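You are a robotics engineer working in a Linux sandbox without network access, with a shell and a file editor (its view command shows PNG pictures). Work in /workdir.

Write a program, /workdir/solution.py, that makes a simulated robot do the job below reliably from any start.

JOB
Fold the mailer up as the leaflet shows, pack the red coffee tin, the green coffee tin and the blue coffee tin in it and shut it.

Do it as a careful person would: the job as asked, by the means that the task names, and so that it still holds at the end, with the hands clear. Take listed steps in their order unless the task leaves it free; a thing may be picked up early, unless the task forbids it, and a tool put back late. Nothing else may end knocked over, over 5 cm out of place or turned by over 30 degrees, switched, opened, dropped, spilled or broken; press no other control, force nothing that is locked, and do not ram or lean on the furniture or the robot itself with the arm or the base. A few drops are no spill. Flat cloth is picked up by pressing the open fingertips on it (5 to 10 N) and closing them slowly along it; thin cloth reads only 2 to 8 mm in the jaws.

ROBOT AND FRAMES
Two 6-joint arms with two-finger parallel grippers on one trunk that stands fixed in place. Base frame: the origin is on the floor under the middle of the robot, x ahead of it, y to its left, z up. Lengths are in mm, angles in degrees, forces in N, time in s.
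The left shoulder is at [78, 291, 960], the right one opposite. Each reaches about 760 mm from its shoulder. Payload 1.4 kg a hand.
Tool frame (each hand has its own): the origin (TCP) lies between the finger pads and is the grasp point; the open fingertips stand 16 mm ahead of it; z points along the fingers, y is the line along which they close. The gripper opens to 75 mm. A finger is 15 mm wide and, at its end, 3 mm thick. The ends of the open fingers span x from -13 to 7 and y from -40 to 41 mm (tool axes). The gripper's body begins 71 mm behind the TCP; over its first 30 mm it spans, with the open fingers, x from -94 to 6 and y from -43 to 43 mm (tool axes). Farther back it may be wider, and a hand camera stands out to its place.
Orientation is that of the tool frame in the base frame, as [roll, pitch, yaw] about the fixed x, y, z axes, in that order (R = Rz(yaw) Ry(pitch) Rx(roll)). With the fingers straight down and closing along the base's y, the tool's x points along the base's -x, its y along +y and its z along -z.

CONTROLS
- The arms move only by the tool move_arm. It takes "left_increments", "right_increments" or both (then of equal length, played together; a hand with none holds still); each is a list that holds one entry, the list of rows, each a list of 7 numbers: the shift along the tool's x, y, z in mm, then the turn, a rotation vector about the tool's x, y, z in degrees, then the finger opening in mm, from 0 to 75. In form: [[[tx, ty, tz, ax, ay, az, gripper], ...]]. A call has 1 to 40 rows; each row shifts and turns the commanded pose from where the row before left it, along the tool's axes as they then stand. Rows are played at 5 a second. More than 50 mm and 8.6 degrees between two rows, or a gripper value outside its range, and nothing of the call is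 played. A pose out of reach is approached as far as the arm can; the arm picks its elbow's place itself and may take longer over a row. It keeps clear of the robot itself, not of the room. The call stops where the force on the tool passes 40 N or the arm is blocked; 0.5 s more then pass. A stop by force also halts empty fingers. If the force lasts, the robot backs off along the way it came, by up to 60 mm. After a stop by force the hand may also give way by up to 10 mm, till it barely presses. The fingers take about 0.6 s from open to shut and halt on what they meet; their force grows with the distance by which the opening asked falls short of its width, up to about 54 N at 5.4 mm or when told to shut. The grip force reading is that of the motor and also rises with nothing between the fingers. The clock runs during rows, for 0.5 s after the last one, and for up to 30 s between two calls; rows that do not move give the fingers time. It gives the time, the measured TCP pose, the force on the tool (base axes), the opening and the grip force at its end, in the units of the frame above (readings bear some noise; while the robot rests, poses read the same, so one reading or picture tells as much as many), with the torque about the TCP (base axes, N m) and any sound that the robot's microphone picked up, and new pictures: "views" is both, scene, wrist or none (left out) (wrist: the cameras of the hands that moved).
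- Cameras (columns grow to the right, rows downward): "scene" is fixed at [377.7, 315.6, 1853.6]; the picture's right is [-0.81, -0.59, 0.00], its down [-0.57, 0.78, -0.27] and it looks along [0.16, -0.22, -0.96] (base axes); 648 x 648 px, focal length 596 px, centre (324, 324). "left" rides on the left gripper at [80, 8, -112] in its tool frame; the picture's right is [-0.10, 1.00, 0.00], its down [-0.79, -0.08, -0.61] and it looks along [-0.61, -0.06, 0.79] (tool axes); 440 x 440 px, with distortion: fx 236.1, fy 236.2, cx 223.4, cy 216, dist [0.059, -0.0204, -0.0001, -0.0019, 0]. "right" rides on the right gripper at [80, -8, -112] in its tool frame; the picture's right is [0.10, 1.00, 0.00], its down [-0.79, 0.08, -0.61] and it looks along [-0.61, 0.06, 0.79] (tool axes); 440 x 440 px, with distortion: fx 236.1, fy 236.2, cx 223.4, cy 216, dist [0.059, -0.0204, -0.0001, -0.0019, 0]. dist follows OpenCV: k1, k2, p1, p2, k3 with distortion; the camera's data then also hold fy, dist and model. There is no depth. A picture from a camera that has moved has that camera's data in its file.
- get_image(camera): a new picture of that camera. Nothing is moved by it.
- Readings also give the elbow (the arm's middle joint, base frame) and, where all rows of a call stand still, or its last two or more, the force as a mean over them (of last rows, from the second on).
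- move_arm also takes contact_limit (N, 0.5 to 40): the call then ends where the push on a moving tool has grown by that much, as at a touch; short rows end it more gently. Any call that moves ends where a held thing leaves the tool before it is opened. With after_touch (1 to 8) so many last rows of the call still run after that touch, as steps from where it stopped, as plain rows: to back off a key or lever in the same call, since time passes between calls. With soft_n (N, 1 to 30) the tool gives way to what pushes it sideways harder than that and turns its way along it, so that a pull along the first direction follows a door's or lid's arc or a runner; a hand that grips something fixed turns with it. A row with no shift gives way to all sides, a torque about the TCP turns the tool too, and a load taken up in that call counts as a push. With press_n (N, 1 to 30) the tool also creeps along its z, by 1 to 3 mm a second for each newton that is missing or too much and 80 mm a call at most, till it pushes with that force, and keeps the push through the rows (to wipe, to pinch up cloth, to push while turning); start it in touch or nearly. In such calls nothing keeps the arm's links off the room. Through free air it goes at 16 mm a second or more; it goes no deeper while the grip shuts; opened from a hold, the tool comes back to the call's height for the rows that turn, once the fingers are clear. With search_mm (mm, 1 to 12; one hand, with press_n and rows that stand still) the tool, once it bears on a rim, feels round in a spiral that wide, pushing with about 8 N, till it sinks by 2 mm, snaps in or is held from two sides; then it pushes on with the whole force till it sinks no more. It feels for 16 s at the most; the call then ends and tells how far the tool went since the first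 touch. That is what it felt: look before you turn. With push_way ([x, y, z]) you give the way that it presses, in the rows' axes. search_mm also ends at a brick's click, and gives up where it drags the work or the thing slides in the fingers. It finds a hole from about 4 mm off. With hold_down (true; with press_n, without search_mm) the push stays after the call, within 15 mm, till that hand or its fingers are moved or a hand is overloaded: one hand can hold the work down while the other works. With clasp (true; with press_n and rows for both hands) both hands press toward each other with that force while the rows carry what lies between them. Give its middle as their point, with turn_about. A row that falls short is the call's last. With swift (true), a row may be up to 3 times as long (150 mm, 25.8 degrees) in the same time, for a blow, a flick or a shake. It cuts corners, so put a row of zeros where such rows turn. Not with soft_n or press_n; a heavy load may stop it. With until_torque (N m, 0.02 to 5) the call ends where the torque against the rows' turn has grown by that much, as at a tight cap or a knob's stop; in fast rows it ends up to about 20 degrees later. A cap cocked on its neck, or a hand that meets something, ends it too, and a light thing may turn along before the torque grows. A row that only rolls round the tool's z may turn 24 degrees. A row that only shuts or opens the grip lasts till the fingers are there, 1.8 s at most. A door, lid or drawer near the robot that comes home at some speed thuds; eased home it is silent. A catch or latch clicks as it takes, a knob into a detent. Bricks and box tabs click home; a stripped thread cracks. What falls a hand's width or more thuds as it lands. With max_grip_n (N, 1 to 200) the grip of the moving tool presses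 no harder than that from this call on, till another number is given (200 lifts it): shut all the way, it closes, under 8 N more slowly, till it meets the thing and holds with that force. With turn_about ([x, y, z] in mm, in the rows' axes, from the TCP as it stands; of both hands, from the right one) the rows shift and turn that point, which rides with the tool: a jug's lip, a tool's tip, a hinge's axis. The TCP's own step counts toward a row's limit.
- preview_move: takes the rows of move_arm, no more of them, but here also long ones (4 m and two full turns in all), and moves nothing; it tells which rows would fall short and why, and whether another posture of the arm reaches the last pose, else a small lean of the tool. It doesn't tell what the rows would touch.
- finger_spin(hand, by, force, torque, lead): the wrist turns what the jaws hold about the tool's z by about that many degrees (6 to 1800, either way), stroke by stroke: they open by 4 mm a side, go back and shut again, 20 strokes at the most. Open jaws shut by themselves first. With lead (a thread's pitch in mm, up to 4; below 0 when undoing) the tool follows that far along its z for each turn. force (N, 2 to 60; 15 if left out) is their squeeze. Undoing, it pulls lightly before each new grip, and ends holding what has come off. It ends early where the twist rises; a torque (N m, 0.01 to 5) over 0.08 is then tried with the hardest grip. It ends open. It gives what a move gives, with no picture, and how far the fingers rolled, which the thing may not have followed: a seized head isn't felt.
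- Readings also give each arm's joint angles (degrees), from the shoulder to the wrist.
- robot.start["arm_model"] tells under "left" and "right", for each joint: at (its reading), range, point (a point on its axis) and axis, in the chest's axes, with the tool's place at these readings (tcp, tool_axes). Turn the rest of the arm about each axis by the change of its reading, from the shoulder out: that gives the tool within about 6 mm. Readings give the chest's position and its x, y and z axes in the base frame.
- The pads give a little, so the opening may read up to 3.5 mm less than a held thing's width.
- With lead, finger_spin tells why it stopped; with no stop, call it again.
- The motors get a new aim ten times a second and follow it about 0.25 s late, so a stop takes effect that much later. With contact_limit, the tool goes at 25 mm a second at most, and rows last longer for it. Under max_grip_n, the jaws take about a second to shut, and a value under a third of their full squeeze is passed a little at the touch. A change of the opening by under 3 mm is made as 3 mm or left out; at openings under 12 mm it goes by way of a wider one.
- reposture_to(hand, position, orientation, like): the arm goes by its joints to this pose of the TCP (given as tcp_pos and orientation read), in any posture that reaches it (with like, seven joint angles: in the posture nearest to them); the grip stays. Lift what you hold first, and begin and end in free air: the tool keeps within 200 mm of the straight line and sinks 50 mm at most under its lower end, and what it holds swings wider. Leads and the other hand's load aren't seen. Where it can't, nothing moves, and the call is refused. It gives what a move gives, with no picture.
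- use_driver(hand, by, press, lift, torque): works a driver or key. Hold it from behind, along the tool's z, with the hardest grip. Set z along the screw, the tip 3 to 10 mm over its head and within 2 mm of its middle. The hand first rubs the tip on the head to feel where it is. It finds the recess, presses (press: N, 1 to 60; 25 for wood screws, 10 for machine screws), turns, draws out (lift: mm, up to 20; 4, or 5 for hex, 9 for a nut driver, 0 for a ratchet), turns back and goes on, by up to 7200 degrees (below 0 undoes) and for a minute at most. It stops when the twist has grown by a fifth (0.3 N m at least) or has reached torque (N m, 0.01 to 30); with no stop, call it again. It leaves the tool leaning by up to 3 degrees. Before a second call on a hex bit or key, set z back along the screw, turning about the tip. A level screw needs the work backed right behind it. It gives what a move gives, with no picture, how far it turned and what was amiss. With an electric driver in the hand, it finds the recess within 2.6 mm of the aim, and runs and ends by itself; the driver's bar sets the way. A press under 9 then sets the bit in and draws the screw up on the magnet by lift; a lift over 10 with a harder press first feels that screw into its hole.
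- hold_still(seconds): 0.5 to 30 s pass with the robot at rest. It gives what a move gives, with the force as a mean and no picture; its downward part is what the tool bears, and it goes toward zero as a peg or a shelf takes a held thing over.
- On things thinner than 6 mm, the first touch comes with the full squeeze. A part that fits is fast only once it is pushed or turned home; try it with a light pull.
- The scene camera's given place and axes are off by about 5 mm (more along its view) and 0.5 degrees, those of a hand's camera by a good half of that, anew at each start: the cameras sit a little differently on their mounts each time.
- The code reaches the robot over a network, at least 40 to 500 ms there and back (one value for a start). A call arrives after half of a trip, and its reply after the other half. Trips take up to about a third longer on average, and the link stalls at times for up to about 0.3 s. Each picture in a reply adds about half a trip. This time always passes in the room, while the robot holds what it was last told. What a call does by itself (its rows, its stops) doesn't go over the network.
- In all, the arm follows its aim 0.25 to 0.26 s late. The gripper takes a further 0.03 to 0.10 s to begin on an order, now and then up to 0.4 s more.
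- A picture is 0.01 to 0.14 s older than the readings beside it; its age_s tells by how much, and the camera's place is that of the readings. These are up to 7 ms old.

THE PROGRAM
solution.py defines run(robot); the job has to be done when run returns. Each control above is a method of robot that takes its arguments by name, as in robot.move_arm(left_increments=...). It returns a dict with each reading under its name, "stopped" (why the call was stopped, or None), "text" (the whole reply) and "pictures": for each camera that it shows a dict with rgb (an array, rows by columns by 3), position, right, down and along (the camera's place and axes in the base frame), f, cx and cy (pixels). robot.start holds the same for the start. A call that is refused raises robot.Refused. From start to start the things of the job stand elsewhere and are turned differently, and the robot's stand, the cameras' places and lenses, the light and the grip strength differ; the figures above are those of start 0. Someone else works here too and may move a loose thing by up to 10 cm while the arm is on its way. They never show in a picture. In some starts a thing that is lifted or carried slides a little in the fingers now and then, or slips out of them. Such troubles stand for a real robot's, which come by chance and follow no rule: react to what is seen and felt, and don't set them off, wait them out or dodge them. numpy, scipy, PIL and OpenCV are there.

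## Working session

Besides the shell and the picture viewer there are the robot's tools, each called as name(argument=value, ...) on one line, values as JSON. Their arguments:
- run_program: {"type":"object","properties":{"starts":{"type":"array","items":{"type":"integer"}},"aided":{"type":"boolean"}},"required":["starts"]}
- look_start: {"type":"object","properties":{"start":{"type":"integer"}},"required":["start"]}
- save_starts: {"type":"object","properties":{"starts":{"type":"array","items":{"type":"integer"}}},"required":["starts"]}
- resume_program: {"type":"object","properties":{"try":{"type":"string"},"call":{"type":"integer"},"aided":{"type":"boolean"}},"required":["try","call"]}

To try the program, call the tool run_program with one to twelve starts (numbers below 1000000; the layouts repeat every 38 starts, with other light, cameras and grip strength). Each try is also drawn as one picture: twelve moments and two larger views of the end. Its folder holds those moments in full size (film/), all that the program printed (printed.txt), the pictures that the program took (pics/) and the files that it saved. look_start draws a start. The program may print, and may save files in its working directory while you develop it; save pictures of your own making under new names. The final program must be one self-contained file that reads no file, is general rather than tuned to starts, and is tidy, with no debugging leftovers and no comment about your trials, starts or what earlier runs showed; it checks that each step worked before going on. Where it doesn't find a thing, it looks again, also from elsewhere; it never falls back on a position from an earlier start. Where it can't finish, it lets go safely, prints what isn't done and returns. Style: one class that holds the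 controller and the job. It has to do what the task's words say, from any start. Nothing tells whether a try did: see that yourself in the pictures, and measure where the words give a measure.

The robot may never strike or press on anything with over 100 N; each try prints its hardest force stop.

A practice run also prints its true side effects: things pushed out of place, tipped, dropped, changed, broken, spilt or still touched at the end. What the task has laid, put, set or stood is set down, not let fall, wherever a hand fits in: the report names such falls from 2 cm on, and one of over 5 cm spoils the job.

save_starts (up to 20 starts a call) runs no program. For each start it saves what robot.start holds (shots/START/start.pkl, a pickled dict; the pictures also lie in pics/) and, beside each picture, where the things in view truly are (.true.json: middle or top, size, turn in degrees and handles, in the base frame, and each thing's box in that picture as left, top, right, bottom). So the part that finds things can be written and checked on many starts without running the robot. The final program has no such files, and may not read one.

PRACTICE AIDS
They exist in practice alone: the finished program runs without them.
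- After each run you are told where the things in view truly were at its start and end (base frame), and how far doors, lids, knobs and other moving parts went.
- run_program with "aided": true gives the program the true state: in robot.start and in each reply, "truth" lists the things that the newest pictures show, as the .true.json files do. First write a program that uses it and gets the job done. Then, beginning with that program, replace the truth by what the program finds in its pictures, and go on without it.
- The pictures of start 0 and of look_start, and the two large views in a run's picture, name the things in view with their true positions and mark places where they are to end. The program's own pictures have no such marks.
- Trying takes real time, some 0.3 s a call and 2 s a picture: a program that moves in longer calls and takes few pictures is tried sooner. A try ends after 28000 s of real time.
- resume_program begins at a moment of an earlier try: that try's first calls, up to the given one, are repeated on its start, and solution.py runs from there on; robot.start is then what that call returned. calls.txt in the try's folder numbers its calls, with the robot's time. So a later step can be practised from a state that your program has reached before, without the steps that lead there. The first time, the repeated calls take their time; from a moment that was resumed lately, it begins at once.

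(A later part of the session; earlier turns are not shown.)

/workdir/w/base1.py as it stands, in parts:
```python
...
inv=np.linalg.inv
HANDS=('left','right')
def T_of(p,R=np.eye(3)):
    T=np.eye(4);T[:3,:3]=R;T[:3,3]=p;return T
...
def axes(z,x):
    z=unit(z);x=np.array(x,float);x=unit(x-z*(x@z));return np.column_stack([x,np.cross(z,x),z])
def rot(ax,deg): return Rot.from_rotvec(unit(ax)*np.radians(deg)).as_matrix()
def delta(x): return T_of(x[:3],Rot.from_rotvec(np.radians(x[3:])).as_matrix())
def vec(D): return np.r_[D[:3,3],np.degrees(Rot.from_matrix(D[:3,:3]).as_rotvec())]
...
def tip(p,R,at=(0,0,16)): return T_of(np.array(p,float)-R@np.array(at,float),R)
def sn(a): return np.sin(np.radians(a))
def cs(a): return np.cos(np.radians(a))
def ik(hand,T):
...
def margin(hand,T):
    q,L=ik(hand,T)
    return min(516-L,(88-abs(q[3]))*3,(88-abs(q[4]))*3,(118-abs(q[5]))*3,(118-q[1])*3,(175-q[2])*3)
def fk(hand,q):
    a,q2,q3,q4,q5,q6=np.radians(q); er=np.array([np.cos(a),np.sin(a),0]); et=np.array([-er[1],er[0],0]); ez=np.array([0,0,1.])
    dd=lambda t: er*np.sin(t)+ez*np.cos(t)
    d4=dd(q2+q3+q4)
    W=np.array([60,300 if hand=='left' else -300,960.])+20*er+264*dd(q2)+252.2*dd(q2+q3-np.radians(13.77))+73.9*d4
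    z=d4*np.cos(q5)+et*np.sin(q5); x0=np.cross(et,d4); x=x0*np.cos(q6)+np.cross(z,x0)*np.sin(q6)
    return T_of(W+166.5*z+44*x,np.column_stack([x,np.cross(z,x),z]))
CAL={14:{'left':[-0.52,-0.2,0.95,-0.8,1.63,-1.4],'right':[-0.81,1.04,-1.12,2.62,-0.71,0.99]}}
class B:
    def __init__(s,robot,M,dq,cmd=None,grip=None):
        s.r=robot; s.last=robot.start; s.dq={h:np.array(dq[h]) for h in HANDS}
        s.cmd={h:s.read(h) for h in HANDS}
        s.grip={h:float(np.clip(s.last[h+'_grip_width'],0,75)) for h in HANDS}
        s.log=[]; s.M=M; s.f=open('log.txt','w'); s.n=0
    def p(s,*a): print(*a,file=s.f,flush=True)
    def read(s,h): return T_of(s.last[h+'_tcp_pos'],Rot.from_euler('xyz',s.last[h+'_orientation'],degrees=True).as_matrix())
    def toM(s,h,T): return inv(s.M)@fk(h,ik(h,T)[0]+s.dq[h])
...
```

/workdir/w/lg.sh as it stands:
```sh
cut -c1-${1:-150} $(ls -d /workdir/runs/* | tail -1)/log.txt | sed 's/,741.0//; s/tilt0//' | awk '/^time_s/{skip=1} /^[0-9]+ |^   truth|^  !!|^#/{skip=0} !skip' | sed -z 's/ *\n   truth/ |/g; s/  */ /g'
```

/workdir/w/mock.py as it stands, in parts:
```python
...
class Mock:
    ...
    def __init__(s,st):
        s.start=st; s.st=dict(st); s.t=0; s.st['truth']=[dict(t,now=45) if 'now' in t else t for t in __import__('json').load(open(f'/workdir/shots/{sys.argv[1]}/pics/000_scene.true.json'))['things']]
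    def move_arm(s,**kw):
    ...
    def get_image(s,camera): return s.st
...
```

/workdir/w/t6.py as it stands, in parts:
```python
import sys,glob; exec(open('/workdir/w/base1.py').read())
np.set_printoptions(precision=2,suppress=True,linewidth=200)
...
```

```bash
cd /workdir; python3 - <<'E'
s=open('w/base1.py').read()
head=s[:s.index('class B:')]
body='''
STIFF=np.array([300,380,220,13,13.5,10.])
def give(h,q,force,at):
    """joint lead (deg) that makes the tool push with force (base axes) at the tool point at"""
    p=np.r_[at,1]; P=fk(h,q)@p
    J=np.array([(fk(h,q+d)@p-P)[:3] for d in np.eye(6)*.01])/1000/np.radians(.01)
    return np.degrees(J@force/STIFF)
class Stop(Exception): pass
class W:
    def __init__(s,T=None,grip=None,F=None,at=(2,0,16)): s.T=T;s.grip=grip;s.F=F;s.at=at
class B:
    def __init__(s,robot,M,dq):
        s.r=robot; s.last=robot.start; s.dq={h:np.array(dq[h]) for h in HANDS}
        s.cmd={h:s.read(h) for h in HANDS}; s.M=M
        s.des={h:M@s.now(h) for h in HANDS}; s.lead={h:np.zeros(6) for h in HANDS}
        s.grip={h:float(np.clip(s.last[h+'_grip_width'],0,75)) for h in HANDS}
        s.log=[]; s.f=open('log.txt','w'); s.n=0; s.th={}
    def p(s,*a): print(*a,file=s.f,flush=True)
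    def read(s,h): return T_of(s.last[h+'_tcp_pos'],Rot.from_euler('xyz',s.last[h+'_orientation'],degrees=True).as_matrix())
    def now(s,h): return inv(s.M)@fk(h,ik(h,s.read(h))[0]+s.dq[h])
    def aim(s,h): return inv(s.M)@s.des[h]
    def force(s,h): return s.M[:3,:3].T@s.last.get(h+'_mean force',s.last[h+'_contact_force'])
    def go(s,tag='',step=30,ang=7,hold=0,joint=False,at=(0,0,16),quiet=False,**kw):
        tg={h:kw.pop(h) for h in HANDS if h in kw}
        tg={h:(v if isinstance(v,list) else [v]) for h,v in tg.items()}
        K=max(len(v) for v in tg.values()); rows={h:[] for h in tg}
        for k in range(K):
            seg={}; n=1
            for h,v in tg.items():
                w=v[min(k,len(v)-1)]
                w=W(*w) if isinstance(w,tuple) else w if isinstance(w,W) else W(w)
                if w.grip is not None: s.grip[h]=w.grip
                A=s.des[h]; Z=A if w.T is None else s.M@w.T
                lead=give(h,ik(h,Z)[0],s.M[:3,:3]@w.F,w.at) if w.F is not None else s.lead[h] if w.T is None else np.zeros(6)
                seg[h]=(A,Z,lead); d=vec(inv(s.cmd[h])@fk(h,ik(h,Z)[0]+lead-s.dq[h]))
                n=max(n,np.linalg.norm(d[:3])/step,np.linalg.norm(d[3:])/ang)
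            n=int(np.ceil(n*(1.25 if joint else 1)-1e-6))
            for h,(A,Z,lead) in seg.items():
                d=vec(inv(A)@Z); qa,qb=ik(h,A)[0],ik(h,Z)[0]; mm=99
                for i in range(1,n+1):
                    q=qa+(qb-qa)*i/n if joint else ik(h,A@delta(d*i/n))[0]
                    T=fk(h,q-s.dq[h]+s.lead[h]+(lead-s.lead[h])*i/n); mm=min(mm,margin(h,T),99 if joint else 516-ik(h,A@delta(d*i/n))[1])
                    rows[h].append([*map(float,vec(inv(s.cmd[h])@T)),float(s.grip[h])]); s.cmd[h]=T
                s.des[h]=Z; s.lead[h]=lead
                if mm<2: s.p('  !! margin',tag,h,k,round(mm,1),ik(h,T)[0]); print('margin',tag,h,k,round(mm,1),ik(h,T)[0])
        for h in tg: rows[h]+=[[0,0,0,0,0,0,float(s.grip[h])]]*hold
        N=len(rows[h]); views=kw.pop('views',None); bad=False
        for i in range(0,N,40):
            a={h+'_increments':[rows[h][i:i+40]] for h in tg}
            if views and i+40>=N: a['views']=views
            s.last=s.r.move_arm(**a,**kw); s.n+=1
            for l in s.last.get('text','').split('\\n'):
                if 'reach' in l or 'sound' in l or 'heard' in l or 'click' in l: s.p('  !!',tag,l[:250]); bad|='reach' in l
            if s.last['stopped'] or bad: break
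        s.log.append((tag,dict(s.cmd),s.last))
        for h in tg:
            T=s.now(h); A=s.aim(h)
            if not quiet or s.last['stopped']: s.p(s.n,tag,h[0],(T@np.r_[at,1])[:3],'e',((T-A)@np.r_[at,1])[:3],'r',vec(T@inv(A))[3:],'F',s.force(h),'w',s.last[h+'_grip_width'],(s.last['stopped'] or '')[:110],s.last.get('sound',''))
        if views: s.truth()
        if s.last['stopped']:
            for h in tg: s.cmd[h]=s.read(h); s.des[h]=s.M@s.now(h); s.lead[h]=np.zeros(6)
        if bad: raise Stop
        return s.last
    def look(s,cam='scene'):
        r=s.r.get_image(camera=cam); s.n+=1; s.log.append(('img',dict(s.cmd),r)); s.truth(r); return r
    def truth(s,r=None):
        o=[]
        for t in (r or s.last).get('truth') or []:
            if t['name']=='mailer':
                s.th['M']=t; d=vec(inv(s.M)@MT(*t['centre'][:2],t['yaw'])); o.append(f"@{d[0]:.0f},{d[1]:.0f},{d[5]:.0f}"+(f",tilt{t['tilt']}" if t['tilt'] else ''))
            elif 'now' in t:
                k=''.join(w[0] for w in t['name'].split()[1:]).upper().replace('LW','WG') if 'wing' in t['name'] else ''.join(w[0] for w in t['name'].split()[1:]).upper()
                s.th[k]=t['now']
                if abs(t['now'])>.15: o.append(k+f"={t['now']:.1f}")
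        s.p("   truth"," ".join(sorted(o)))
    def sync(s):
        if 'M' in s.th and hasattr(s.r,'preview_move'): t=s.th['M']; s.M=MT(*t['centre'][:2],t['yaw'])@T_of([.3,-1.4,0])
    def done(s): pickle.dump(s.log,open('log.pkl','wb'))
def MT(x,y,yaw): return delta([x,y,740,0,0,yaw])
def run(robot):
    b=B(robot,MT(351.6,65.8,-102),CAL[14])
    try: job(b)
    except Stop: pass
    b.done()
'''
open('w/base2.py','w').write(head+body)
E
cat w/base2.py - > solution.py <<'E'
def job(b):
    R0=axes([0,sn(2.3),-cs(2.3)],[-1,0,0]); sy=np.sign(R0[1,1]); IN=(2,sy*37.5,16)
    def P(a,z,F=None,grip=None,w=75):
        at=(2,sy*w/2,16); return W(tip([-35,-57.5,z],rot([-1,0,0],a)@R0,at=at),grip,None if F is None else [0,0,-F],at)
    for N,Pn in((14,22),(10,16),(20,28)):
        b.go('pre',left=P(0,50,grip=75),joint=True,quiet=True)
        b.go('down',left=P(0,8),step=15,hold=2,at=IN)
        b.go('down',left=P(0,1,6),step=3,hold=2,at=IN)
        b.go('press',left=P(-1,0,Pn),step=3,hold=2,at=IN)
        b.go('close',left=P(-1,0,Pn,0,71),hold=6,max_grip_n=N,views='both',at=IN)
        for a in(4,8,12,16,22,30,36):
            b.go('rot%d'%a,left=P(a,0,Pn,w=70),ang=2,views='scene',at=IN)
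            if b.last['left_grip_width']<55 or b.last['stopped']: break
        b.go('open',left=P(a,3,grip=75),hold=2,max_grip_n=200,quiet=True)
        b.go('off',left=[P(a,40),P(0,80)],views='scene',quiet=True)
        if b.th.get('FW',0)>5: break
        b.sync()
E
python3 w/mock.py 14
```

```text
mock time 17
```

run_program(starts=[14], aided=true)

```text
start 14: the program ran to its end; ended at 24 s after 13 calls; force stops 0; side effects: none; picture: runs/019_start14/film.png
truly, at the start (base frame, mm): mailer middle [353.0, 66.0, 741.0], turned -102.0 degrees; coffee tin middle [488.0, -280.0, 768.0], turned 64.0 degrees; mailer inside top [357.0, 65.0, 743.0], turned -102.0 degrees; coffee tin middle [579.0, -307.0, 768.0], turned 73.0 degrees; coffee tin middle [670.0, -334.0, 768.0], turned 82.0 degrees; mailer front wall middle [258.0, 86.0, 741.0], turned to 0.0 degrees (shut 90.0, open 0.0); mailer right front ear middle [231.0, -46.0, 741.0], turned to -0.0 degrees (shut 90.0, open 0.0); mailer right outer wall middle [324.0, -71.0, 741.0], turned to 0.0 degrees (shut 90.0, open 0.0); mailer right wall top middle [317.0, -106.0, 741.0], turned to 0.0 degrees (shut 90.0, open 0.0); mailer right inner wall middle [310.0, -139.0, 741.0], turned to 0.0 degrees (shut 90.0, open 0.0); mailer back wall middle [449.0, 45.0, 741.0], turned to -0.0 degrees (shut 90.0, open 0.0); mailer right back ear middle [420.0, -86.0, 741.0], turned to 0.0 degrees (shut 90.0, open 0.0); mailer left front ear middle [286.0, 217.0, 741.0], turned to -0.0 degrees (shut 90.0, open 0.0); mailer left outer wall middle [382.0, 202.0, 741.0], turned to 0.0 degrees (shut 90.0, open 0.0); mailer left wall top middle [389.0, 237.0, 741.0], turned to 0.0 degrees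 (shut 90.0, open 0.0); mailer left back ear middle [476.0, 177.0, 741.0], turned to 0.0 degrees (shut 90.0, open 0.0)
truly, at the end (base frame, mm): mailer middle [353.0, 65.0, 742.0], turned -102.0 degrees; coffee tin middle [488.0, -280.0, 768.0], turned 64.0 degrees; mailer inside top [357.0, 64.0, 743.0], turned -102.0 degrees; coffee tin middle [579.0, -307.0, 768.0], turned 73.0 degrees; coffee tin middle [670.0, -334.0, 768.0], turned 82.0 degrees; mailer front wall middle [258.0, 85.0, 746.0], turned to 8.2 degrees (shut 90.0, open 0.0); mailer left front ear middle [286.0, 217.0, 746.0], turned to 0.0 degrees (shut 90.0, open 0.0); mailer left outer wall middle [382.0, 202.0, 742.0], turned to 0.0 degrees (shut 90.0, open 0.0); mailer right front ear middle [231.0, -47.0, 746.0], turned to 0.0 degrees (shut 90.0, open 0.0); mailer left wall top middle [389.0, 236.0, 742.0], turned to -0.0 degrees (shut 90.0, open 0.0); mailer back wall middle [449.0, 45.0, 742.0], turned to -0.0 degrees (shut 90.0, open 0.0); mailer right outer wall middle [324.0, -72.0, 742.0], turned to 0.1 degrees (shut 90.0, open 0.0); mailer left inner wall middle [396.0, 270.0, 742.0], turned to -0.0 degrees (shut 90.0, open 0.0); mailer left back ear middle [476.0, 177.0, 742.0], turned to 0.0 degrees (shut 90.0, open 0.0); mailer right wall top middle [317.0, -106.0, 742.0], turned to -0.0 degrees (shut 90.0, open 0.0); mailer right back ear middle [420.0, -87.0, 742.0], turned to 0.0 degrees (shut 90.0, open 0.0)
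truly, parts that move: mailer front wall turns from 90 (shut) to 0 (open) degrees: 0 at the start, 0 to 24.6 on the way, 8.2 at the end; mailer right front ear turns from 90 (shut) to 0 (open) degrees: -0 at the start, -0 to -0 on the way, 0 at the end; mailer right outer wall turns from 90 (shut) to 0 (open) degrees: 0 at the start, 0 to 0.1 on the way, 0.1 at the end; mailer right wall top turns from 90 (shut) to 0 (open) degrees: 0 at the start, 0 to 0 on the way, -0 at the end; mailer right inner wall turns from 90 (shut) to 0 (open) degrees: 0 at the start, 0 to 0 on the way, 0 at the end; mailer back wall turns from 90 (shut) to 0 (open) degrees: -0 at the start, -0 to -0 on the way, -0 at the end; mailer right back ear turns from 90 (shut) to 0 (open) degrees: 0 at the start, 0 to 0 on the way, 0 at the end; mailer left front ear turns from 90 (shut) to 0 (open) degrees: -0 at the start, -0 to -0 on the way, 0 at the end
```

```bash
cd /workdir; w/lg.sh 230
```

```text
2 down l [-34.5 -57.7 8.4] e [ 0.5 -0.2 0.4] r [-0.1 0.1 0. ] F [-0.3 -0. 1.1] w 75.0 
3 down l [-34.7 -62.2 -0.1] e [ 0.3 -4.7 -1.1] r [-1.1 -0.4 0.1] F [ 0.1 -2.8 8.5] w 75.0 
4 press l [-35.2 -67. -2.2] e [-0.2 -9.5 -2.2] r [-2.1 -0.3 -0.1] F [ 1.2 4. 23.4] w 74.8 
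5 close l [-35.1 -63.4 -1.9] e [-0.1 -7.9 -2. ] r [-1.9 -0.3 0.1] F [ 2.1 -2. 24.1] w 67.2 | @-0,-1,0
6 rot4 l [-35.2 -62.5 -1.7] e [-0.2 -7.5 -1.6] r [-1.4 -0.2 0.1] F [ 2.6 -2.6 24.6] w 67.2 | @-0,-1,0 FW=5.2
7 rot8 l [-34.6 -62.1 -1.5] e [ 0.4 -7.1 -1.3] r [-1.3 -0.2 0.1] F [ 1.6 -3.2 22.2] w 67.0 | @-0,-1,0 FW=9.6
8 rot12 l [-34.5 -61.7 -2. ] e [ 0.5 -6.6 -1.5] r [-1.2 -0.2 0.1] F [ 1.4 -3.4 25.8] w 66.8 | @-0,-1,0 FW=13.8
9 rot16 l [-34.2 -61.2 -1.7] e [ 0.8 -6.2 -1.1] r [-0.8 -0.4 0.1] F [ 0.5 -3.5 21.5] w 66.5 | @-0,-1,0 FW=17.8
10 rot22 l [-33.7 -60.5 -2.2] e [ 1.3 -5.3 -1.3] r [-0.8 -0.5 0.1] F [-0.8 -4.9 17.7] w 66.2 | @-0,0,0 FW=24.6
11 rot30 l [-31.4 -52.2 -7.4] e [ 3.6 3.1 -6.3] r [ 0.9 -1. -0.5] F [-1.8 -4.2 14.9] w 41.0 | @1,1,0 FW=8.2 | @0,2,0 FW=8.2
```

```bash
cd /workdir; cat > w/steps1.py <<'E'
TIP=(2.5,0,16)
SIDE={'right':1,'left':-1}; OTHER={'left':'right','right':'left'}
def SL(h,lean,yaw=0,fwd=0):
    s=SIDE[h]; return rot([1,0,0],fwd)@rot([0,0,-s],yaw)@axes([-s*sn(lean),0,-cs(lean)],[0,-1,0])
def P(p,R): return tip(p,R,TIP)
def park(h): return P([SIDE[h]*230,-30,170],SL(h,25))
def hold(b,h,u,v,R,F=13):
    b.go('hold',**{h:[(P([u,v,110],R),0)]},joint=True,quiet=True)
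    b.go('hold',**{h:[P([u,v,10],R)]},quiet=True)
    b.go('hold',**{h:[P([u,v,-1],R),W(P([u,v,0],R),F=[0,0,-F],at=TIP)]},step=4,hold=1)
def unhold(b,h):
    T=b.aim(h); b.go('unhold',**{h:[T,T_of([0,0,12])@T]},step=6,quiet=True)
    b.go('unhold',**{h:[T_of([0,0,90])@T]},quiet=True)
def pinch(b,h,edge,out,xdir,top=36,N=10,Pn=24,gap=3.5):
    out=np.array([*out,0.]); ax=np.cross(out,[0,0,1]); R0=rot(ax,-2.3)@axes([0,0,-1],xdir)
    sy=-np.sign(R0[:,1]@out); p=np.array([*edge,0.])+out*(gap-75)
    def Q(a,z,F=None,grip=None,w=75):
        at=(2.5,sy*w/2,16); return W(tip(p+[0,0,z],rot(ax,a)@R0,at=at),grip,None if F is None else [0,0,-F],at)
    IN=(2.5,sy*37.5,16)
    b.go('pre',**{h:Q(0,100,grip=75)},joint=True,quiet=True)
    b.go('down',**{h:Q(0,8)},hold=1,quiet=True)
    b.go('press',**{h:[Q(0,-1),Q(-1,0,Pn*.8)]},step=3,hold=1,at=IN)
    b.go('close',**{h:Q(-1,0,Pn*.8,0,72)},hold=6,max_grip_n=N,at=IN)
    b.go('rot',**{h:Q(15,0,Pn,w=71)},ang=2.5,views='scene',at=IN)
    b.go('rot',**{h:Q(top,0,Pn+2,w=70)},ang=2.5,views='scene',at=IN)
    b.go('back',**{h:Q(top*.3,0,Pn*.7,w=70)},ang=4,at=IN,quiet=True)
    b.go('open',**{h:[Q(top*.3,0,4,grip=75),Q(top*.3,4)]},hold=1,max_grip_n=200,quiet=True)
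    T=b.aim(h); b.go('off',**{h:[T_of(out*3)@T@T_of([0,0,-40]),Q(0,110)]},views='scene',quiet=True)
def backwall(b):
    h='right'; o='left'; s=1
    pinch(b,h,(s*122,126.3),(0,1),[s,0,0],gap=4.5)
    b.sync()
    R=SL(h,48); a0=b.th['BW']
    arc=lambda a,u=130,r=140: P([s*u,66.5+r*cs(a),1.5+r*sn(a)],R)
    b.go('pre',**{h:(P([s*185,200,100],R),0)},joint=True,quiet=True)
    hold(b,o,-s*60,-35,SL(o,50,20))
    b.go('under',**{h:[arc(2.5,175),arc(2.5,140),arc(a0-2,130)]},step=8,views='scene')
    for a1,a2 in((a0,45),(45,90),(90,130)):
        b.go('sweep',**{h:[arc(a) for a in np.linspace(a1,a2,6)[1:]]},step=15,views='scene')
    T=b.aim(o); b.go('unhold',**{o:[T,T_of([0,0,6])@T]},step=6,quiet=True)
    b.go('out',**{o:T_of([-s*120,0,25])@T},views='scene',quiet=True)
    for a1,a2 in((130,160),(160,172),(172,178)):
        b.go('sweep',**{h:[arc(a) for a in np.linspace(a1,a2,4)[1:]]},step=12,hold=1,views='scene')
    b.go('return',**{h:[arc(a) for a in np.linspace(178,75,9)[1:]]+[arc(75,190)]},step=20,hold=1,views='scene')
E
cat w/base2.py w/steps1.py - > solution.py <<'E'
def job(b):
    b.go('park',left=(park('left'),0),right=(park('right'),0),joint=True,quiet=True)
    backwall(b)
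E
sed -i "s/dict(t,now=45) if 'now' in t else t/dict(t,now=15) if 'now' in t else t/" w/mock.py; python3 w/mock.py 14
```

```text
mock time 59
```

```bash
cd /workdir; cat w/base2.py; echo ------; cat w/steps1.py; echo -----; tail -20 solution.py; cat w/lg.sh; cat w/mock.py
```

```text
import numpy as np, cv2, pickle, json
from scipy.spatial.transform import Rotation as Rot
np.set_printoptions(precision=1,suppress=True,linewidth=200)
inv=np.linalg.inv
HANDS=('left','right')
def T_of(p,R=np.eye(3)):
    T=np.eye(4);T[:3,:3]=R;T[:3,3]=p;return T
def unit(v):
    v=np.array(v,float);return v/np.linalg.norm(v)
def axes(z,x):
    z=unit(z);x=np.array(x,float);x=unit(x-z*(x@z));return np.column_stack([x,np.cross(z,x),z])
def rot(ax,deg): return Rot.from_rotvec(unit(ax)*np.radians(deg)).as_matrix()
def delta(x): return T_of(x[:3],Rot.from_rotvec(np.radians(x[3:])).as_matrix())
def vec(D): return np.r_[D[:3,3],np.degrees(Rot.from_matrix(D[:3,:3]).as_rotvec())]
def about(p,ax,deg): return T_of(p)@T_of([0,0,0],rot(ax,deg))@T_of(-np.array(p,float))
def tip(p,R,at=(0,0,16)): return T_of(np.array(p,float)-R@np.array(at,float),R)
def sn(a): return np.sin(np.radians(a))
def cs(a): return np.cos(np.radians(a))
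def ik(hand,T):
    R=T[:3,:3];p=T[:3,3]
    W=p-166.5*R[:,2]-44*R[:,0]
    d=W-[60,300 if hand=='left' else -300,960.]; az=np.arctan2(d[1],d[0]); er=np.array([np.cos(az),np.sin(az),0]); et=np.array([-er[1],er[0],0])
    z=R[:,2]; q5=np.arcsin(np.clip(z@et,-1,1)); pit=np.arctan2(z@er,z[2])%(2*np.pi)
    d4=er*np.sin(pit)+np.array([0,0,1])*np.cos(pit)
    J4=d-73.9*d4; r=J4@er-20; h=J4[2]; L=np.hypot(r,h)
    c=(L*L-264**2-252.2**2)/(2*264*252.2)
    e=np.arccos(np.clip(c,-1,1)); q2=np.arctan2(r,h)-np.arctan2(252.2*np.sin(e),264+252.2*np.cos(e)); q3=e+np.radians(13.77)
    q4=pit-q2-q3
    x0=np.cross(et,d4); y0=np.cross(z,x0)
    q6=np.arctan2(R[:,0]@y0,R[:,0]@x0)
    return np.degrees([az,q2,q3,q4,q5,q6]),L
def margin(hand,T):
    q,L=ik(hand,T)
    return min(516-L,(88-abs(q[3]))*3,(88-abs(q[4]))*3,(118-abs(q[5]))*3,(118-q[1])*3,(175-q[2])*3)
def fk(hand,q):
    a,q2,q3,q4,q5,q6=np.radians(q); er=np.array([np.cos(a),np.sin(a),0]); et=np.array([-er[1],er[0],0]); ez=np.array([0,0,1.])
    dd=lambda t: er*np.sin(t)+ez*np.cos(t)
    d4=dd(q2+q3+q4)
    W=np.array([60,300 if hand=='left' else -300,960.])+20*er+264*dd(q2)+252.2*dd(q2+q3-np.radians(13.77))+73.9*d4
    z=d4*np.cos(q5)+et*np.sin(q5); x0=np.cross(et,d4); x=x0*np.cos(q6)+np.cross(z,x0)*np.sin(q6)
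    return T_of(W+166.5*z+44*x,np.column_stack([x,np.cross(z,x),z]))
CAL={14:{'left':[-0.52,-0.2,0.95,-0.8,1.63,-1.4],'right':[-0.81,1.04,-1.12,2.62,-0.71,0.99]}}

STIFF=np.array([300,380,220,13,13.5,10.])
def give(h,q,force,at):
    """joint lead (deg) that makes the tool push with force (base axes) at the tool point at"""
    p=np.r_[at,1]; P=fk(h,q)@p
    J=np.array([(fk(h,q+d)@p-P)[:3] for d in np.eye(6)*.01])/1000/np.radians(.01)
    return np.degrees(J@force/STIFF)
class Stop(Exception): pass
class W:
    def __init__(s,T=None,grip=None,F=None,at=(2,0,16)): s.T=T;s.grip=grip;s.F=F;s.at=at
class B:
    def __init__(s,robot,M,dq):
        s.r=robot; s.last=robot.start; s.dq={h:np.array(dq[h]) for h in HANDS}
        s.cmd={h:s.read(h) for h in HANDS}; s.M=M
        s.des={h:M@s.now(h) for h in HANDS}; s.lead={h:np.zeros(6) for h in HANDS}
        s.grip={h:float(np.clip(s.last[h+'_grip_width'],0,75)) for h in HANDS}
        s.log=[]; s.f=open('log.txt','w'); s.n=0; s.th={}
    def p(s,*a): print(*a,file=s.f,flush=True)
    def read(s,h): return T_of(s.last[h+'_tcp_pos'],Rot.from_euler('xyz',s.last[h+'_orientation'],degrees=True).as_matrix())
    def now(s,h): return inv(s.M)@fk(h,ik(h,s.read(h))[0]+s.dq[h])
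    def aim(s,h): return inv(s.M)@s.des[h]
    def force(s,h): return s.M[:3,:3].T@s.last.get(h+'_mean force',s.last[h+'_contact_force'])
    def go(s,tag='',step=30,ang=7,hold=0,joint=False,at=(0,0,16),quiet=False,**kw):
        tg={h:kw.pop(h) for h in HANDS if h in kw}
        tg={h:(v if isinstance(v,list) else [v]) for h,v in tg.items()}
        K=max(len(v) for v in tg.values()); rows={h:[] for h in tg}
        for k in range(K):
            seg={}; n=1
            for h,v in tg.items():
                w=v[min(k,len(v)-1)]
                w=W(*w) if isinstance(w,tuple) else w if isinstance(w,W) else W(w)
                if w.grip is not None: s.grip[h]=w.grip
                A=s.des[h]; Z=A if w.T is None else s.M@w.T
                lead=give(h,ik(h,Z)[0],s.M[:3,:3]@w.F,w.at) if w.F is not None else s.lead[h] if w.T is None else np.zeros(6)
                seg[h]=(A,Z,lead); d=vec(inv(s.cmd[h])@fk(h,ik(h,Z)[0]+lead-s.dq[h]))
                n=max(n,np.linalg.norm(d[:3])/step,np.linalg.norm(d[3:])/ang)
            n=int(np.ceil(n*(1.25 if joint else 1)-1e-6))
            for h,(A,Z,lead) in seg.items():
                d=vec(inv(A)@Z); qa,qb=ik(h,A)[0],ik(h,Z)[0]; mm=99
                for i in range(1,n+1):
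                    q=qa+(qb-qa)*i/n if joint else ik(h,A@delta(d*i/n))[0]
                    T=fk(h,q-s.dq[h]+s.lead[h]+(lead-s.lead[h])*i/n); mm=min(mm,margin(h,T),99 if joint else 516-ik(h,A@delta(d*i/n))[1])
                    rows[h].append([*map(float,vec(inv(s.cmd[h])@T)),float(s.grip[h])]); s.cmd[h]=T
                s.des[h]=Z; s.lead[h]=lead
                if mm<2: s.p('  !! margin',tag,h,k,round(mm,1),ik(h,T)[0]); print('margin',tag,h,k,round(mm,1),ik(h,T)[0])
        for h in tg: rows[h]+=[[0,0,0,0,0,0,float(s.grip[h])]]*hold
        N=len(rows[h]); views=kw.pop('views',None); bad=False
        for i in range(0,N,40):
            a={h+'_increments':[rows[h][i:i+40]] for h in tg}
            if views and i+40>=N: a['views']=views
            s.last=s.r.move_arm(**a,**kw); s.n+=1
            for l in s.last.get('text','').split('\n'):
                if 'reach' in l or 'sound' in l or 'heard' in l or 'click' in l: s.p('  !!',tag,l[:250]); bad|='reach' in l
            if s.last['stopped'] or bad: break
        s.log.append((tag,dict(s.cmd),s.last))
        for h in tg:
            T=s.now(h); A=s.aim(h)
            if not quiet or s.last['stopped']: s.p(s.n,tag,h[0],(T@np.r_[at,1])[:3],'e',((T-A)@np.r_[at,1])[:3],'r',vec(T@inv(A))[3:],'F',s.force(h),'w',s.last[h+'_grip_width'],(s.last['stopped'] or '')[:110],s.last.get('sound',''))
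        if views: s.truth()
        if s.last['stopped']:
            for h in tg: s.cmd[h]=s.read(h); s.des[h]=s.M@s.now(h); s.lead[h]=np.zeros(6)
        if bad: raise Stop
        return s.last
    def look(s,cam='scene'):
        r=s.r.get_image(camera=cam); s.n+=1; s.log.append(('img',dict(s.cmd),r)); s.truth(r); return r
    def truth(s,r=None):
        o=[]
        for t in (r or s.last).get('truth') or []:
            if t['name']=='mailer':
                s.th['M']=t; d=vec(inv(s.M)@MT(*t['centre'][:2],t['yaw'])); o.append(f"@{d[0]:.0f},{d[1]:.0f},{d[5]:.0f}"+(f",tilt{t['tilt']}" if t['tilt'] else ''))
            elif 'now' in t:
                k=''.join(w[0] for w in t['name'].split()[1:]).upper().replace('LW','WG') if 'wing' in t['name'] else ''.join(w[0] for w in t['name'].split()[1:]).upper()
                s.th[k]=t['now']
                if abs(t['now'])>.15: o.append(k+f"={t['now']:.1f}")
        s.p("   truth"," ".join(sorted(o)))
    def sync(s):
        if 'M' in s.th and hasattr(s.r,'preview_move'): t=s.th['M']; s.M=MT(*t['centre'][:2],t['yaw'])@T_of([.3,-1.4,0])
    def done(s): pickle.dump(s.log,open('log.pkl','wb'))
def MT(x,y,yaw): return delta([x,y,740,0,0,yaw])
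def run(robot):
    b=B(robot,MT(351.6,65.8,-102),CAL[14])
    try: job(b)
    except Stop: pass
    b.done()
------
TIP=(2.5,0,16)
SIDE={'right':1,'left':-1}; OTHER={'left':'right','right':'left'}
def SL(h,lean,yaw=0,fwd=0):
    s=SIDE[h]; return rot([1,0,0],fwd)@rot([0,0,-s],yaw)@axes([-s*sn(lean),0,-cs(lean)],[0,-1,0])
def P(p,R): return tip(p,R,TIP)
def park(h): return P([SIDE[h]*230,-30,170],SL(h,25))
def hold(b,h,u,v,R,F=13):
    b.go('hold',**{h:[(P([u,v,110],R),0)]},joint=True,quiet=True)
    b.go('hold',**{h:[P([u,v,10],R)]},quiet=True)
    b.go('hold',**{h:[P([u,v,-1],R),W(P([u,v,0],R),F=[0,0,-F],at=TIP)]},step=4,hold=1)
def unhold(b,h):
    T=b.aim(h); b.go('unhold',**{h:[T,T_of([0,0,12])@T]},step=6,quiet=True)
    b.go('unhold',**{h:[T_of([0,0,90])@T]},quiet=True)
def pinch(b,h,edge,out,xdir,top=36,N=10,Pn=24,gap=3.5):
    out=np.array([*out,0.]); ax=np.cross(out,[0,0,1]); R0=rot(ax,-2.3)@axes([0,0,-1],xdir)
    sy=-np.sign(R0[:,1]@out); p=np.array([*edge,0.])+out*(gap-75)
    def Q(a,z,F=None,grip=None,w=75):
        at=(2.5,sy*w/2,16); return W(tip(p+[0,0,z],rot(ax,a)@R0,at=at),grip,None if F is None else [0,0,-F],at)
    IN=(2.5,sy*37.5,16)
    b.go('pre',**{h:Q(0,100,grip=75)},joint=True,quiet=True)
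    b.go('down',**{h:Q(0,8)},hold=1,quiet=True)
    b.go('press',**{h:[Q(0,-1),Q(-1,0,Pn*.8)]},step=3,hold=1,at=IN)
    b.go('close',**{h:Q(-1,0,Pn*.8,0,72)},hold=6,max_grip_n=N,at=IN)
    b.go('rot',**{h:Q(15,0,Pn,w=71)},ang=2.5,views='scene',at=IN)
    b.go('rot',**{h:Q(top,0,Pn+2,w=70)},ang=2.5,views='scene',at=IN)
    b.go('back',**{h:Q(top*.3,0,Pn*.7,w=70)},ang=4,at=IN,quiet=True)
    b.go('open',**{h:[Q(top*.3,0,4,grip=75),Q(top*.3,4)]},hold=1,max_grip_n=200,quiet=True)
    T=b.aim(h); b.go('off',**{h:[T_of(out*3)@T@T_of([0,0,-40]),Q(0,110)]},views='scene',quiet=True)
def backwall(b):
    h='right'; o='left'; s=1
    pinch(b,h,(s*122,126.3),(0,1),[s,0,0],gap=4.5)
    b.sync()
    R=SL(h,48); a0=b.th['BW']
    arc=lambda a,u=130,r=140: P([s*u,66.5+r*cs(a),1.5+r*sn(a)],R)
    b.go('pre',**{h:(P([s*185,200,100],R),0)},joint=True,quiet=True)
    hold(b,o,-s*60,-35,SL(o,50,20))
    b.go('under',**{h:[arc(2.5,175),arc(2.5,140),arc(a0-2,130)]},step=8,views='scene')
    for a1,a2 in((a0,45),(45,90),(90,130)):
        b.go('sweep',**{h:[arc(a) for a in np.linspace(a1,a2,6)[1:]]},step=15,views='scene')
    T=b.aim(o); b.go('unhold',**{o:[T,T_of([0,0,6])@T]},step=6,quiet=True)
    b.go('out',**{o:T_of([-s*120,0,25])@T},views='scene',quiet=True)
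    for a1,a2 in((130,160),(160,172),(172,178)):
        b.go('sweep',**{h:[arc(a) for a in np.linspace(a1,a2,4)[1:]]},step=12,hold=1,views='scene')
    b.go('return',**{h:[arc(a) for a in np.linspace(178,75,9)[1:]]+[arc(75,190)]},step=20,hold=1,views='scene')
-----
    T=b.aim(h); b.go('off',**{h:[T_of(out*3)@T@T_of([0,0,-40]),Q(0,110)]},views='scene',quiet=True)
def backwall(b):
    h='right'; o='left'; s=1
    pinch(b,h,(s*122,126.3),(0,1),[s,0,0],gap=4.5)
    b.sync()
    R=SL(h,48); a0=b.th['BW']
    arc=lambda a,u=130,r=140: P([s*u,66.5+r*cs(a),1.5+r*sn(a)],R)
    b.go('pre',**{h:(P([s*185,200,100],R),0)},joint=True,quiet=True)
    hold(b,o,-s*60,-35,SL(o,50,20))
    b.go('under',**{h:[arc(2.5,175),arc(2.5,140),arc(a0-2,130)]},step=8,views='scene')
    for a1,a2 in((a0,45),(45,90),(90,130)):
        b.go('sweep',**{h:[arc(a) for a in np.linspace(a1,a2,6)[1:]]},step=15,views='scene')
    T=b.aim(o); b.go('unhold',**{o:[T,T_of([0,0,6])@T]},step=6,quiet=True)
    b.go('out',**{o:T_of([-s*120,0,25])@T},views='scene',quiet=True)
    for a1,a2 in((130,160),(160,172),(172,178)):
        b.go('sweep',**{h:[arc(a) for a in np.linspace(a1,a2,4)[1:]]},step=12,hold=1,views='scene')
    b.go('return',**{h:[arc(a) for a in np.linspace(178,75,9)[1:]]+[arc(75,190)]},step=20,hold=1,views='scene')
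def job(b):
    b.go('park',left=(park('left'),0),right=(park('right'),0),joint=True,quiet=True)
    backwall(b)
cut -c1-${1:-150} $(ls -d /workdir/runs/* | tail -1)/log.txt | sed 's/,741.0//; s/tilt0//' | awk '/^time_s/{skip=1} /^[0-9]+ |^   truth|^  !!|^#/{skip=0} !skip' | sed -z 's/ *\n   truth/ |/g; s/  */ /g'
"""Offline stand-in: perfect tracking, no physics. usage: mock.py start"""
import sys,pickle,os,importlib.util,numpy as np
from scipy.spatial.transform import Rotation as Rot
class Mock:
    class Refused(Exception): pass
    def __init__(s,st):
        s.start=st; s.st=dict(st); s.t=0; s.st['truth']=[dict(t,now=15) if 'now' in t else t for t in __import__('json').load(open(f'/workdir/shots/{sys.argv[1]}/pics/000_scene.true.json'))['things']]
    def move_arm(s,**kw):
        s.st=dict(s.st)
        for h in('left','right'):
            if h+'_increments' not in kw: continue
            p=np.array(s.st[h+'_tcp_pos']); R=Rot.from_euler('xyz',s.st[h+'_orientation'],degrees=True)
            rows=kw[h+'_increments'][0]; assert 1<=len(rows)<=40
            for r in rows:
                assert np.linalg.norm(r[:3])<=50 and np.linalg.norm(r[3:6])<=8.6 and 0<=r[6]<=75,r
                p=p+R.apply(r[:3]); R=R*Rot.from_rotvec(r[3:6],degrees=True)
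            s.st[h+'_tcp_pos']=p; s.st[h+'_orientation']=R.as_euler('xyz',degrees=True); s.st[h+'_grip_width']=rows[-1][6]
        s.st['time_s']+=len(rows)*.2+.7
        return s.st
    def get_image(s,camera): return s.st
    def hold_still(s,seconds): return s.st
if __name__=='__main__':
    st=pickle.load(open(f'/workdir/shots/{sys.argv[1]}/start.pkl','rb'))
    sp=importlib.util.spec_from_file_location('sol','/workdir/solution.py'); m=importlib.util.module_from_spec(sp); sp.loader.exec_module(m)
    os.makedirs('/tmp/mock',exist_ok=True); os.chdir('/tmp/mock'); r=Mock(st); m.run(r); print('mock time',round(r.st['time_s']))
```

View /workdir/start0/pics/000_scene.png

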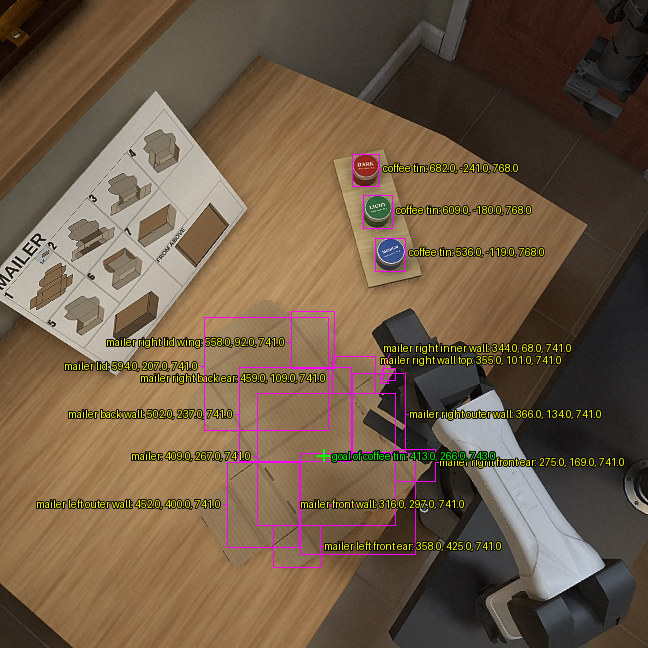

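run_program(starts=[14], aided=true)

```text
start 14: the program ran to its end; ended at 54 s after 21 calls; force stops 0; side effects: none; picture: runs/020_start14/film.png
truly, at the start (base frame, mm): mailer middle [353.0, 66.0, 741.0], turned -102.0 degrees; coffee tin middle [488.0, -280.0, 768.0], turned 64.0 degrees; mailer inside top [357.0, 65.0, 743.0], turned -102.0 degrees; coffee tin middle [579.0, -307.0, 768.0], turned 73.0 degrees; coffee tin middle [670.0, -334.0, 768.0], turned 82.0 degrees; mailer front wall middle [258.0, 86.0, 741.0], turned to 0.0 degrees (shut 90.0, open 0.0); mailer right front ear middle [231.0, -46.0, 741.0], turned to -0.0 degrees (shut 90.0, open 0.0); mailer right outer wall middle [324.0, -71.0, 741.0], turned to 0.0 degrees (shut 90.0, open 0.0); mailer right wall top middle [317.0, -106.0, 741.0], turned to 0.0 degrees (shut 90.0, open 0.0); mailer right inner wall middle [310.0, -139.0, 741.0], turned to 0.0 degrees (shut 90.0, open 0.0); mailer back wall middle [449.0, 45.0, 741.0], turned to -0.0 degrees (shut 90.0, open 0.0); mailer right back ear middle [420.0, -86.0, 741.0], turned to 0.0 degrees (shut 90.0, open 0.0); mailer left front ear middle [286.0, 217.0, 741.0], turned to -0.0 degrees (shut 90.0, open 0.0); mailer left outer wall middle [382.0, 202.0, 741.0], turned to 0.0 degrees (shut 90.0, open 0.0); mailer left wall top middle [389.0, 237.0, 741.0], turned to 0.0 degrees (shut 90.0, open 0.0); mailer left back ear middle [476.0, 177.0, 741.0], turned to 0.0 degrees (shut 90.0, open 0.0)
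truly, at the end (base frame, mm): mailer middle [359.0, 63.0, 741.0], turned -102.0 degrees; coffee tin middle [488.0, -280.0, 768.0], turned 64.0 degrees; mailer inside top [363.0, 62.0, 743.0], turned -102.0 degrees; coffee tin middle [579.0, -307.0, 768.0], turned 73.0 degrees; coffee tin middle [670.0, -334.0, 768.0], turned 82.0 degrees; mailer left inner wall middle [401.0, 267.0, 742.0], turned to 0.0 degrees (shut 90.0, open 0.0); mailer left wall top middle [394.0, 234.0, 742.0], turned to 0.0 degrees (shut 90.0, open 0.0); mailer right front ear middle [237.0, -50.0, 742.0], turned to 0.1 degrees (shut 90.0, open 0.0); mailer left outer wall middle [387.0, 200.0, 742.0], turned to 0.0 degrees (shut 90.0, open 0.0); mailer right outer wall middle [330.0, -75.0, 741.0], turned to -0.0 degrees (shut 90.0, open 0.0); mailer right wall top middle [323.0, -109.0, 742.0], turned to 0.0 degrees (shut 90.0, open 0.0); mailer left front ear middle [291.0, 214.0, 742.0], turned to 0.0 degrees (shut 90.0, open 0.0); mailer right inner wall middle [316.0, -142.0, 742.0], turned to 0.0 degrees (shut 90.0, open 0.0); mailer left back ear middle [481.0, 175.0, 742.0], turned to 0.0 degrees (shut 90.0, open 0.0); mailer front wall middle [263.0, 82.0, 742.0], turned to 0.0 degrees (shut 90.0, open 0.0); mailer right back ear middle [426.0, -89.0, 742.0], turned to 0.9 degrees (shut 90.0, open 0.0)
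truly, parts that move: mailer front wall turns from 90 (shut) to 0 (open) degrees: 0 at the start, 0 to 0 on the way, 0 at the end; mailer right front ear turns from 90 (shut) to 0 (open) degrees: -0 at the start, -0 to 0.1 on the way, 0.1 at the end; mailer right outer wall turns from 90 (shut) to 0 (open) degrees: 0 at the start, 0 to 0 on the way, -0 at the end; mailer right wall top turns from 90 (shut) to 0 (open) degrees: 0 at the start, 0 to 0 on the way, 0 at the end; mailer right inner wall turns from 90 (shut) to 0 (open) degrees: 0 at the start, 0 to 0 on the way, 0 at the end; mailer back wall turns from 90 (shut) to 0 (open) degrees: -0 at the start, -0 to 0.4 on the way, 0 at the end; mailer right back ear turns from 90 (shut) to 0 (open) degrees: 0 at the start, 0 to 0.9 on the way, 0.9 at the end; mailer left front ear turns from 90 (shut) to 0 (open) degrees: -0 at the start, -0 to -0 on the way, 0 at the end
```

```bash
cd /workdir; w/lg.sh 230; ls runs/020_start14 runs/020_start14/pics
```

```text
4 press r [122.9 57.7 -1.4] e [ 0.9 1.9 -1.4] r [ 0.9 -0.4 -0.3] F [-1.3 -3.5 22.6] w 74.2 
5 close r [122.6 56.1 -1.3] e [ 0.6 1.8 -1.4] r [ 0.8 -0.3 -0.2] F [-1.7 0.6 22.9] w 68.5 
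6 rot r [121.7 50.4 -2.7] e [-0.3 -3.5 -2.2] r [-0.6 0.3 -0.2] F [-2.1 -0.8 25.3] w 57.8 | @0,3,0 BW=0.4 L=-0.5 RBE=0.9
7 rot r [120.1 33.7 -14.9] e [ -1.9 -20. -13.5] r [-5.1 1.9 -0.4] F [-2.2 -2.7 15.6] w 8.5 | @1,6,1 BW=0.2 L=-0.3 RBE=0.9 | @1,8,0 RBE=0.9
14 hold l [-60.9 -32.6 -0.8] e [-0. 0. -0.8] r [-0.1 -0.1 -0.2] F [ 1.3 -0.5 12.6] w 0.0 
15 under r [128.3 209.3 0.6] e [-1.7 0.4 4. ] r [-0.1 0.5 0.1] F [ 1.5 -3.6 3.7] w 0.0 | @-0,1,0 RBE=0.9 TF=0.2
16 sweep r [130.8 169.8 100.7] e [0.8 1.8 0.2] r [-0. -0. 0.2] F [-0.9 4.7 -0.9] w 0.0 | @-0,1,0 RBE=0.9
17 sweep r [130.3 70.2 142. ] e [0.3 1.2 0.5] r [ 0. -0.3 0.2] F [-0.6 2.2 -0.6] w 0.0 | @-0,1,0 RBE=0.9
18 sweep r [130. -20.1 109.1] e [-0. 0.8 0.4] r [-0.2 -0.1 0.2] F [-0.2 1.2 0.8] w 0.0 | @-0,1,0 | @-0,1,0 RBE=0.9
 !! sweep right hand out of reach, approached as far as the arm can: row 8 (row 8: the arm would meet the robot's body; short by 4.0 mm and 0.0 degrees)
21 sweep r [129.8 -61.4 53.3] e [-0.2 1.1 3.9] r [ 0.2 -0.2 0.2] F [0.5 1. 1.5] w 0.0 | @-0,1,0 RBE=0.9
runs/020_start14:
calls.txt
film
film.png
log.pkl
log.txt
pics
printed.txt
solution.py

runs/020_start14/pics:
000_left.json
000_left.png
000_right.json
000_right.png
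000_scene.json
000_scene.png
008_scene.json
008_scene.png
009_scene.json
009_scene.png
012_scene.json
012_scene.png
018_scene.json
018_scene.png
019_scene.json
019_scene.png
020_scene.json
020_scene.png
021_scene.json
021_scene.png
023_scene.json
023_scene.png
024_scene.json
024_scene.png
```

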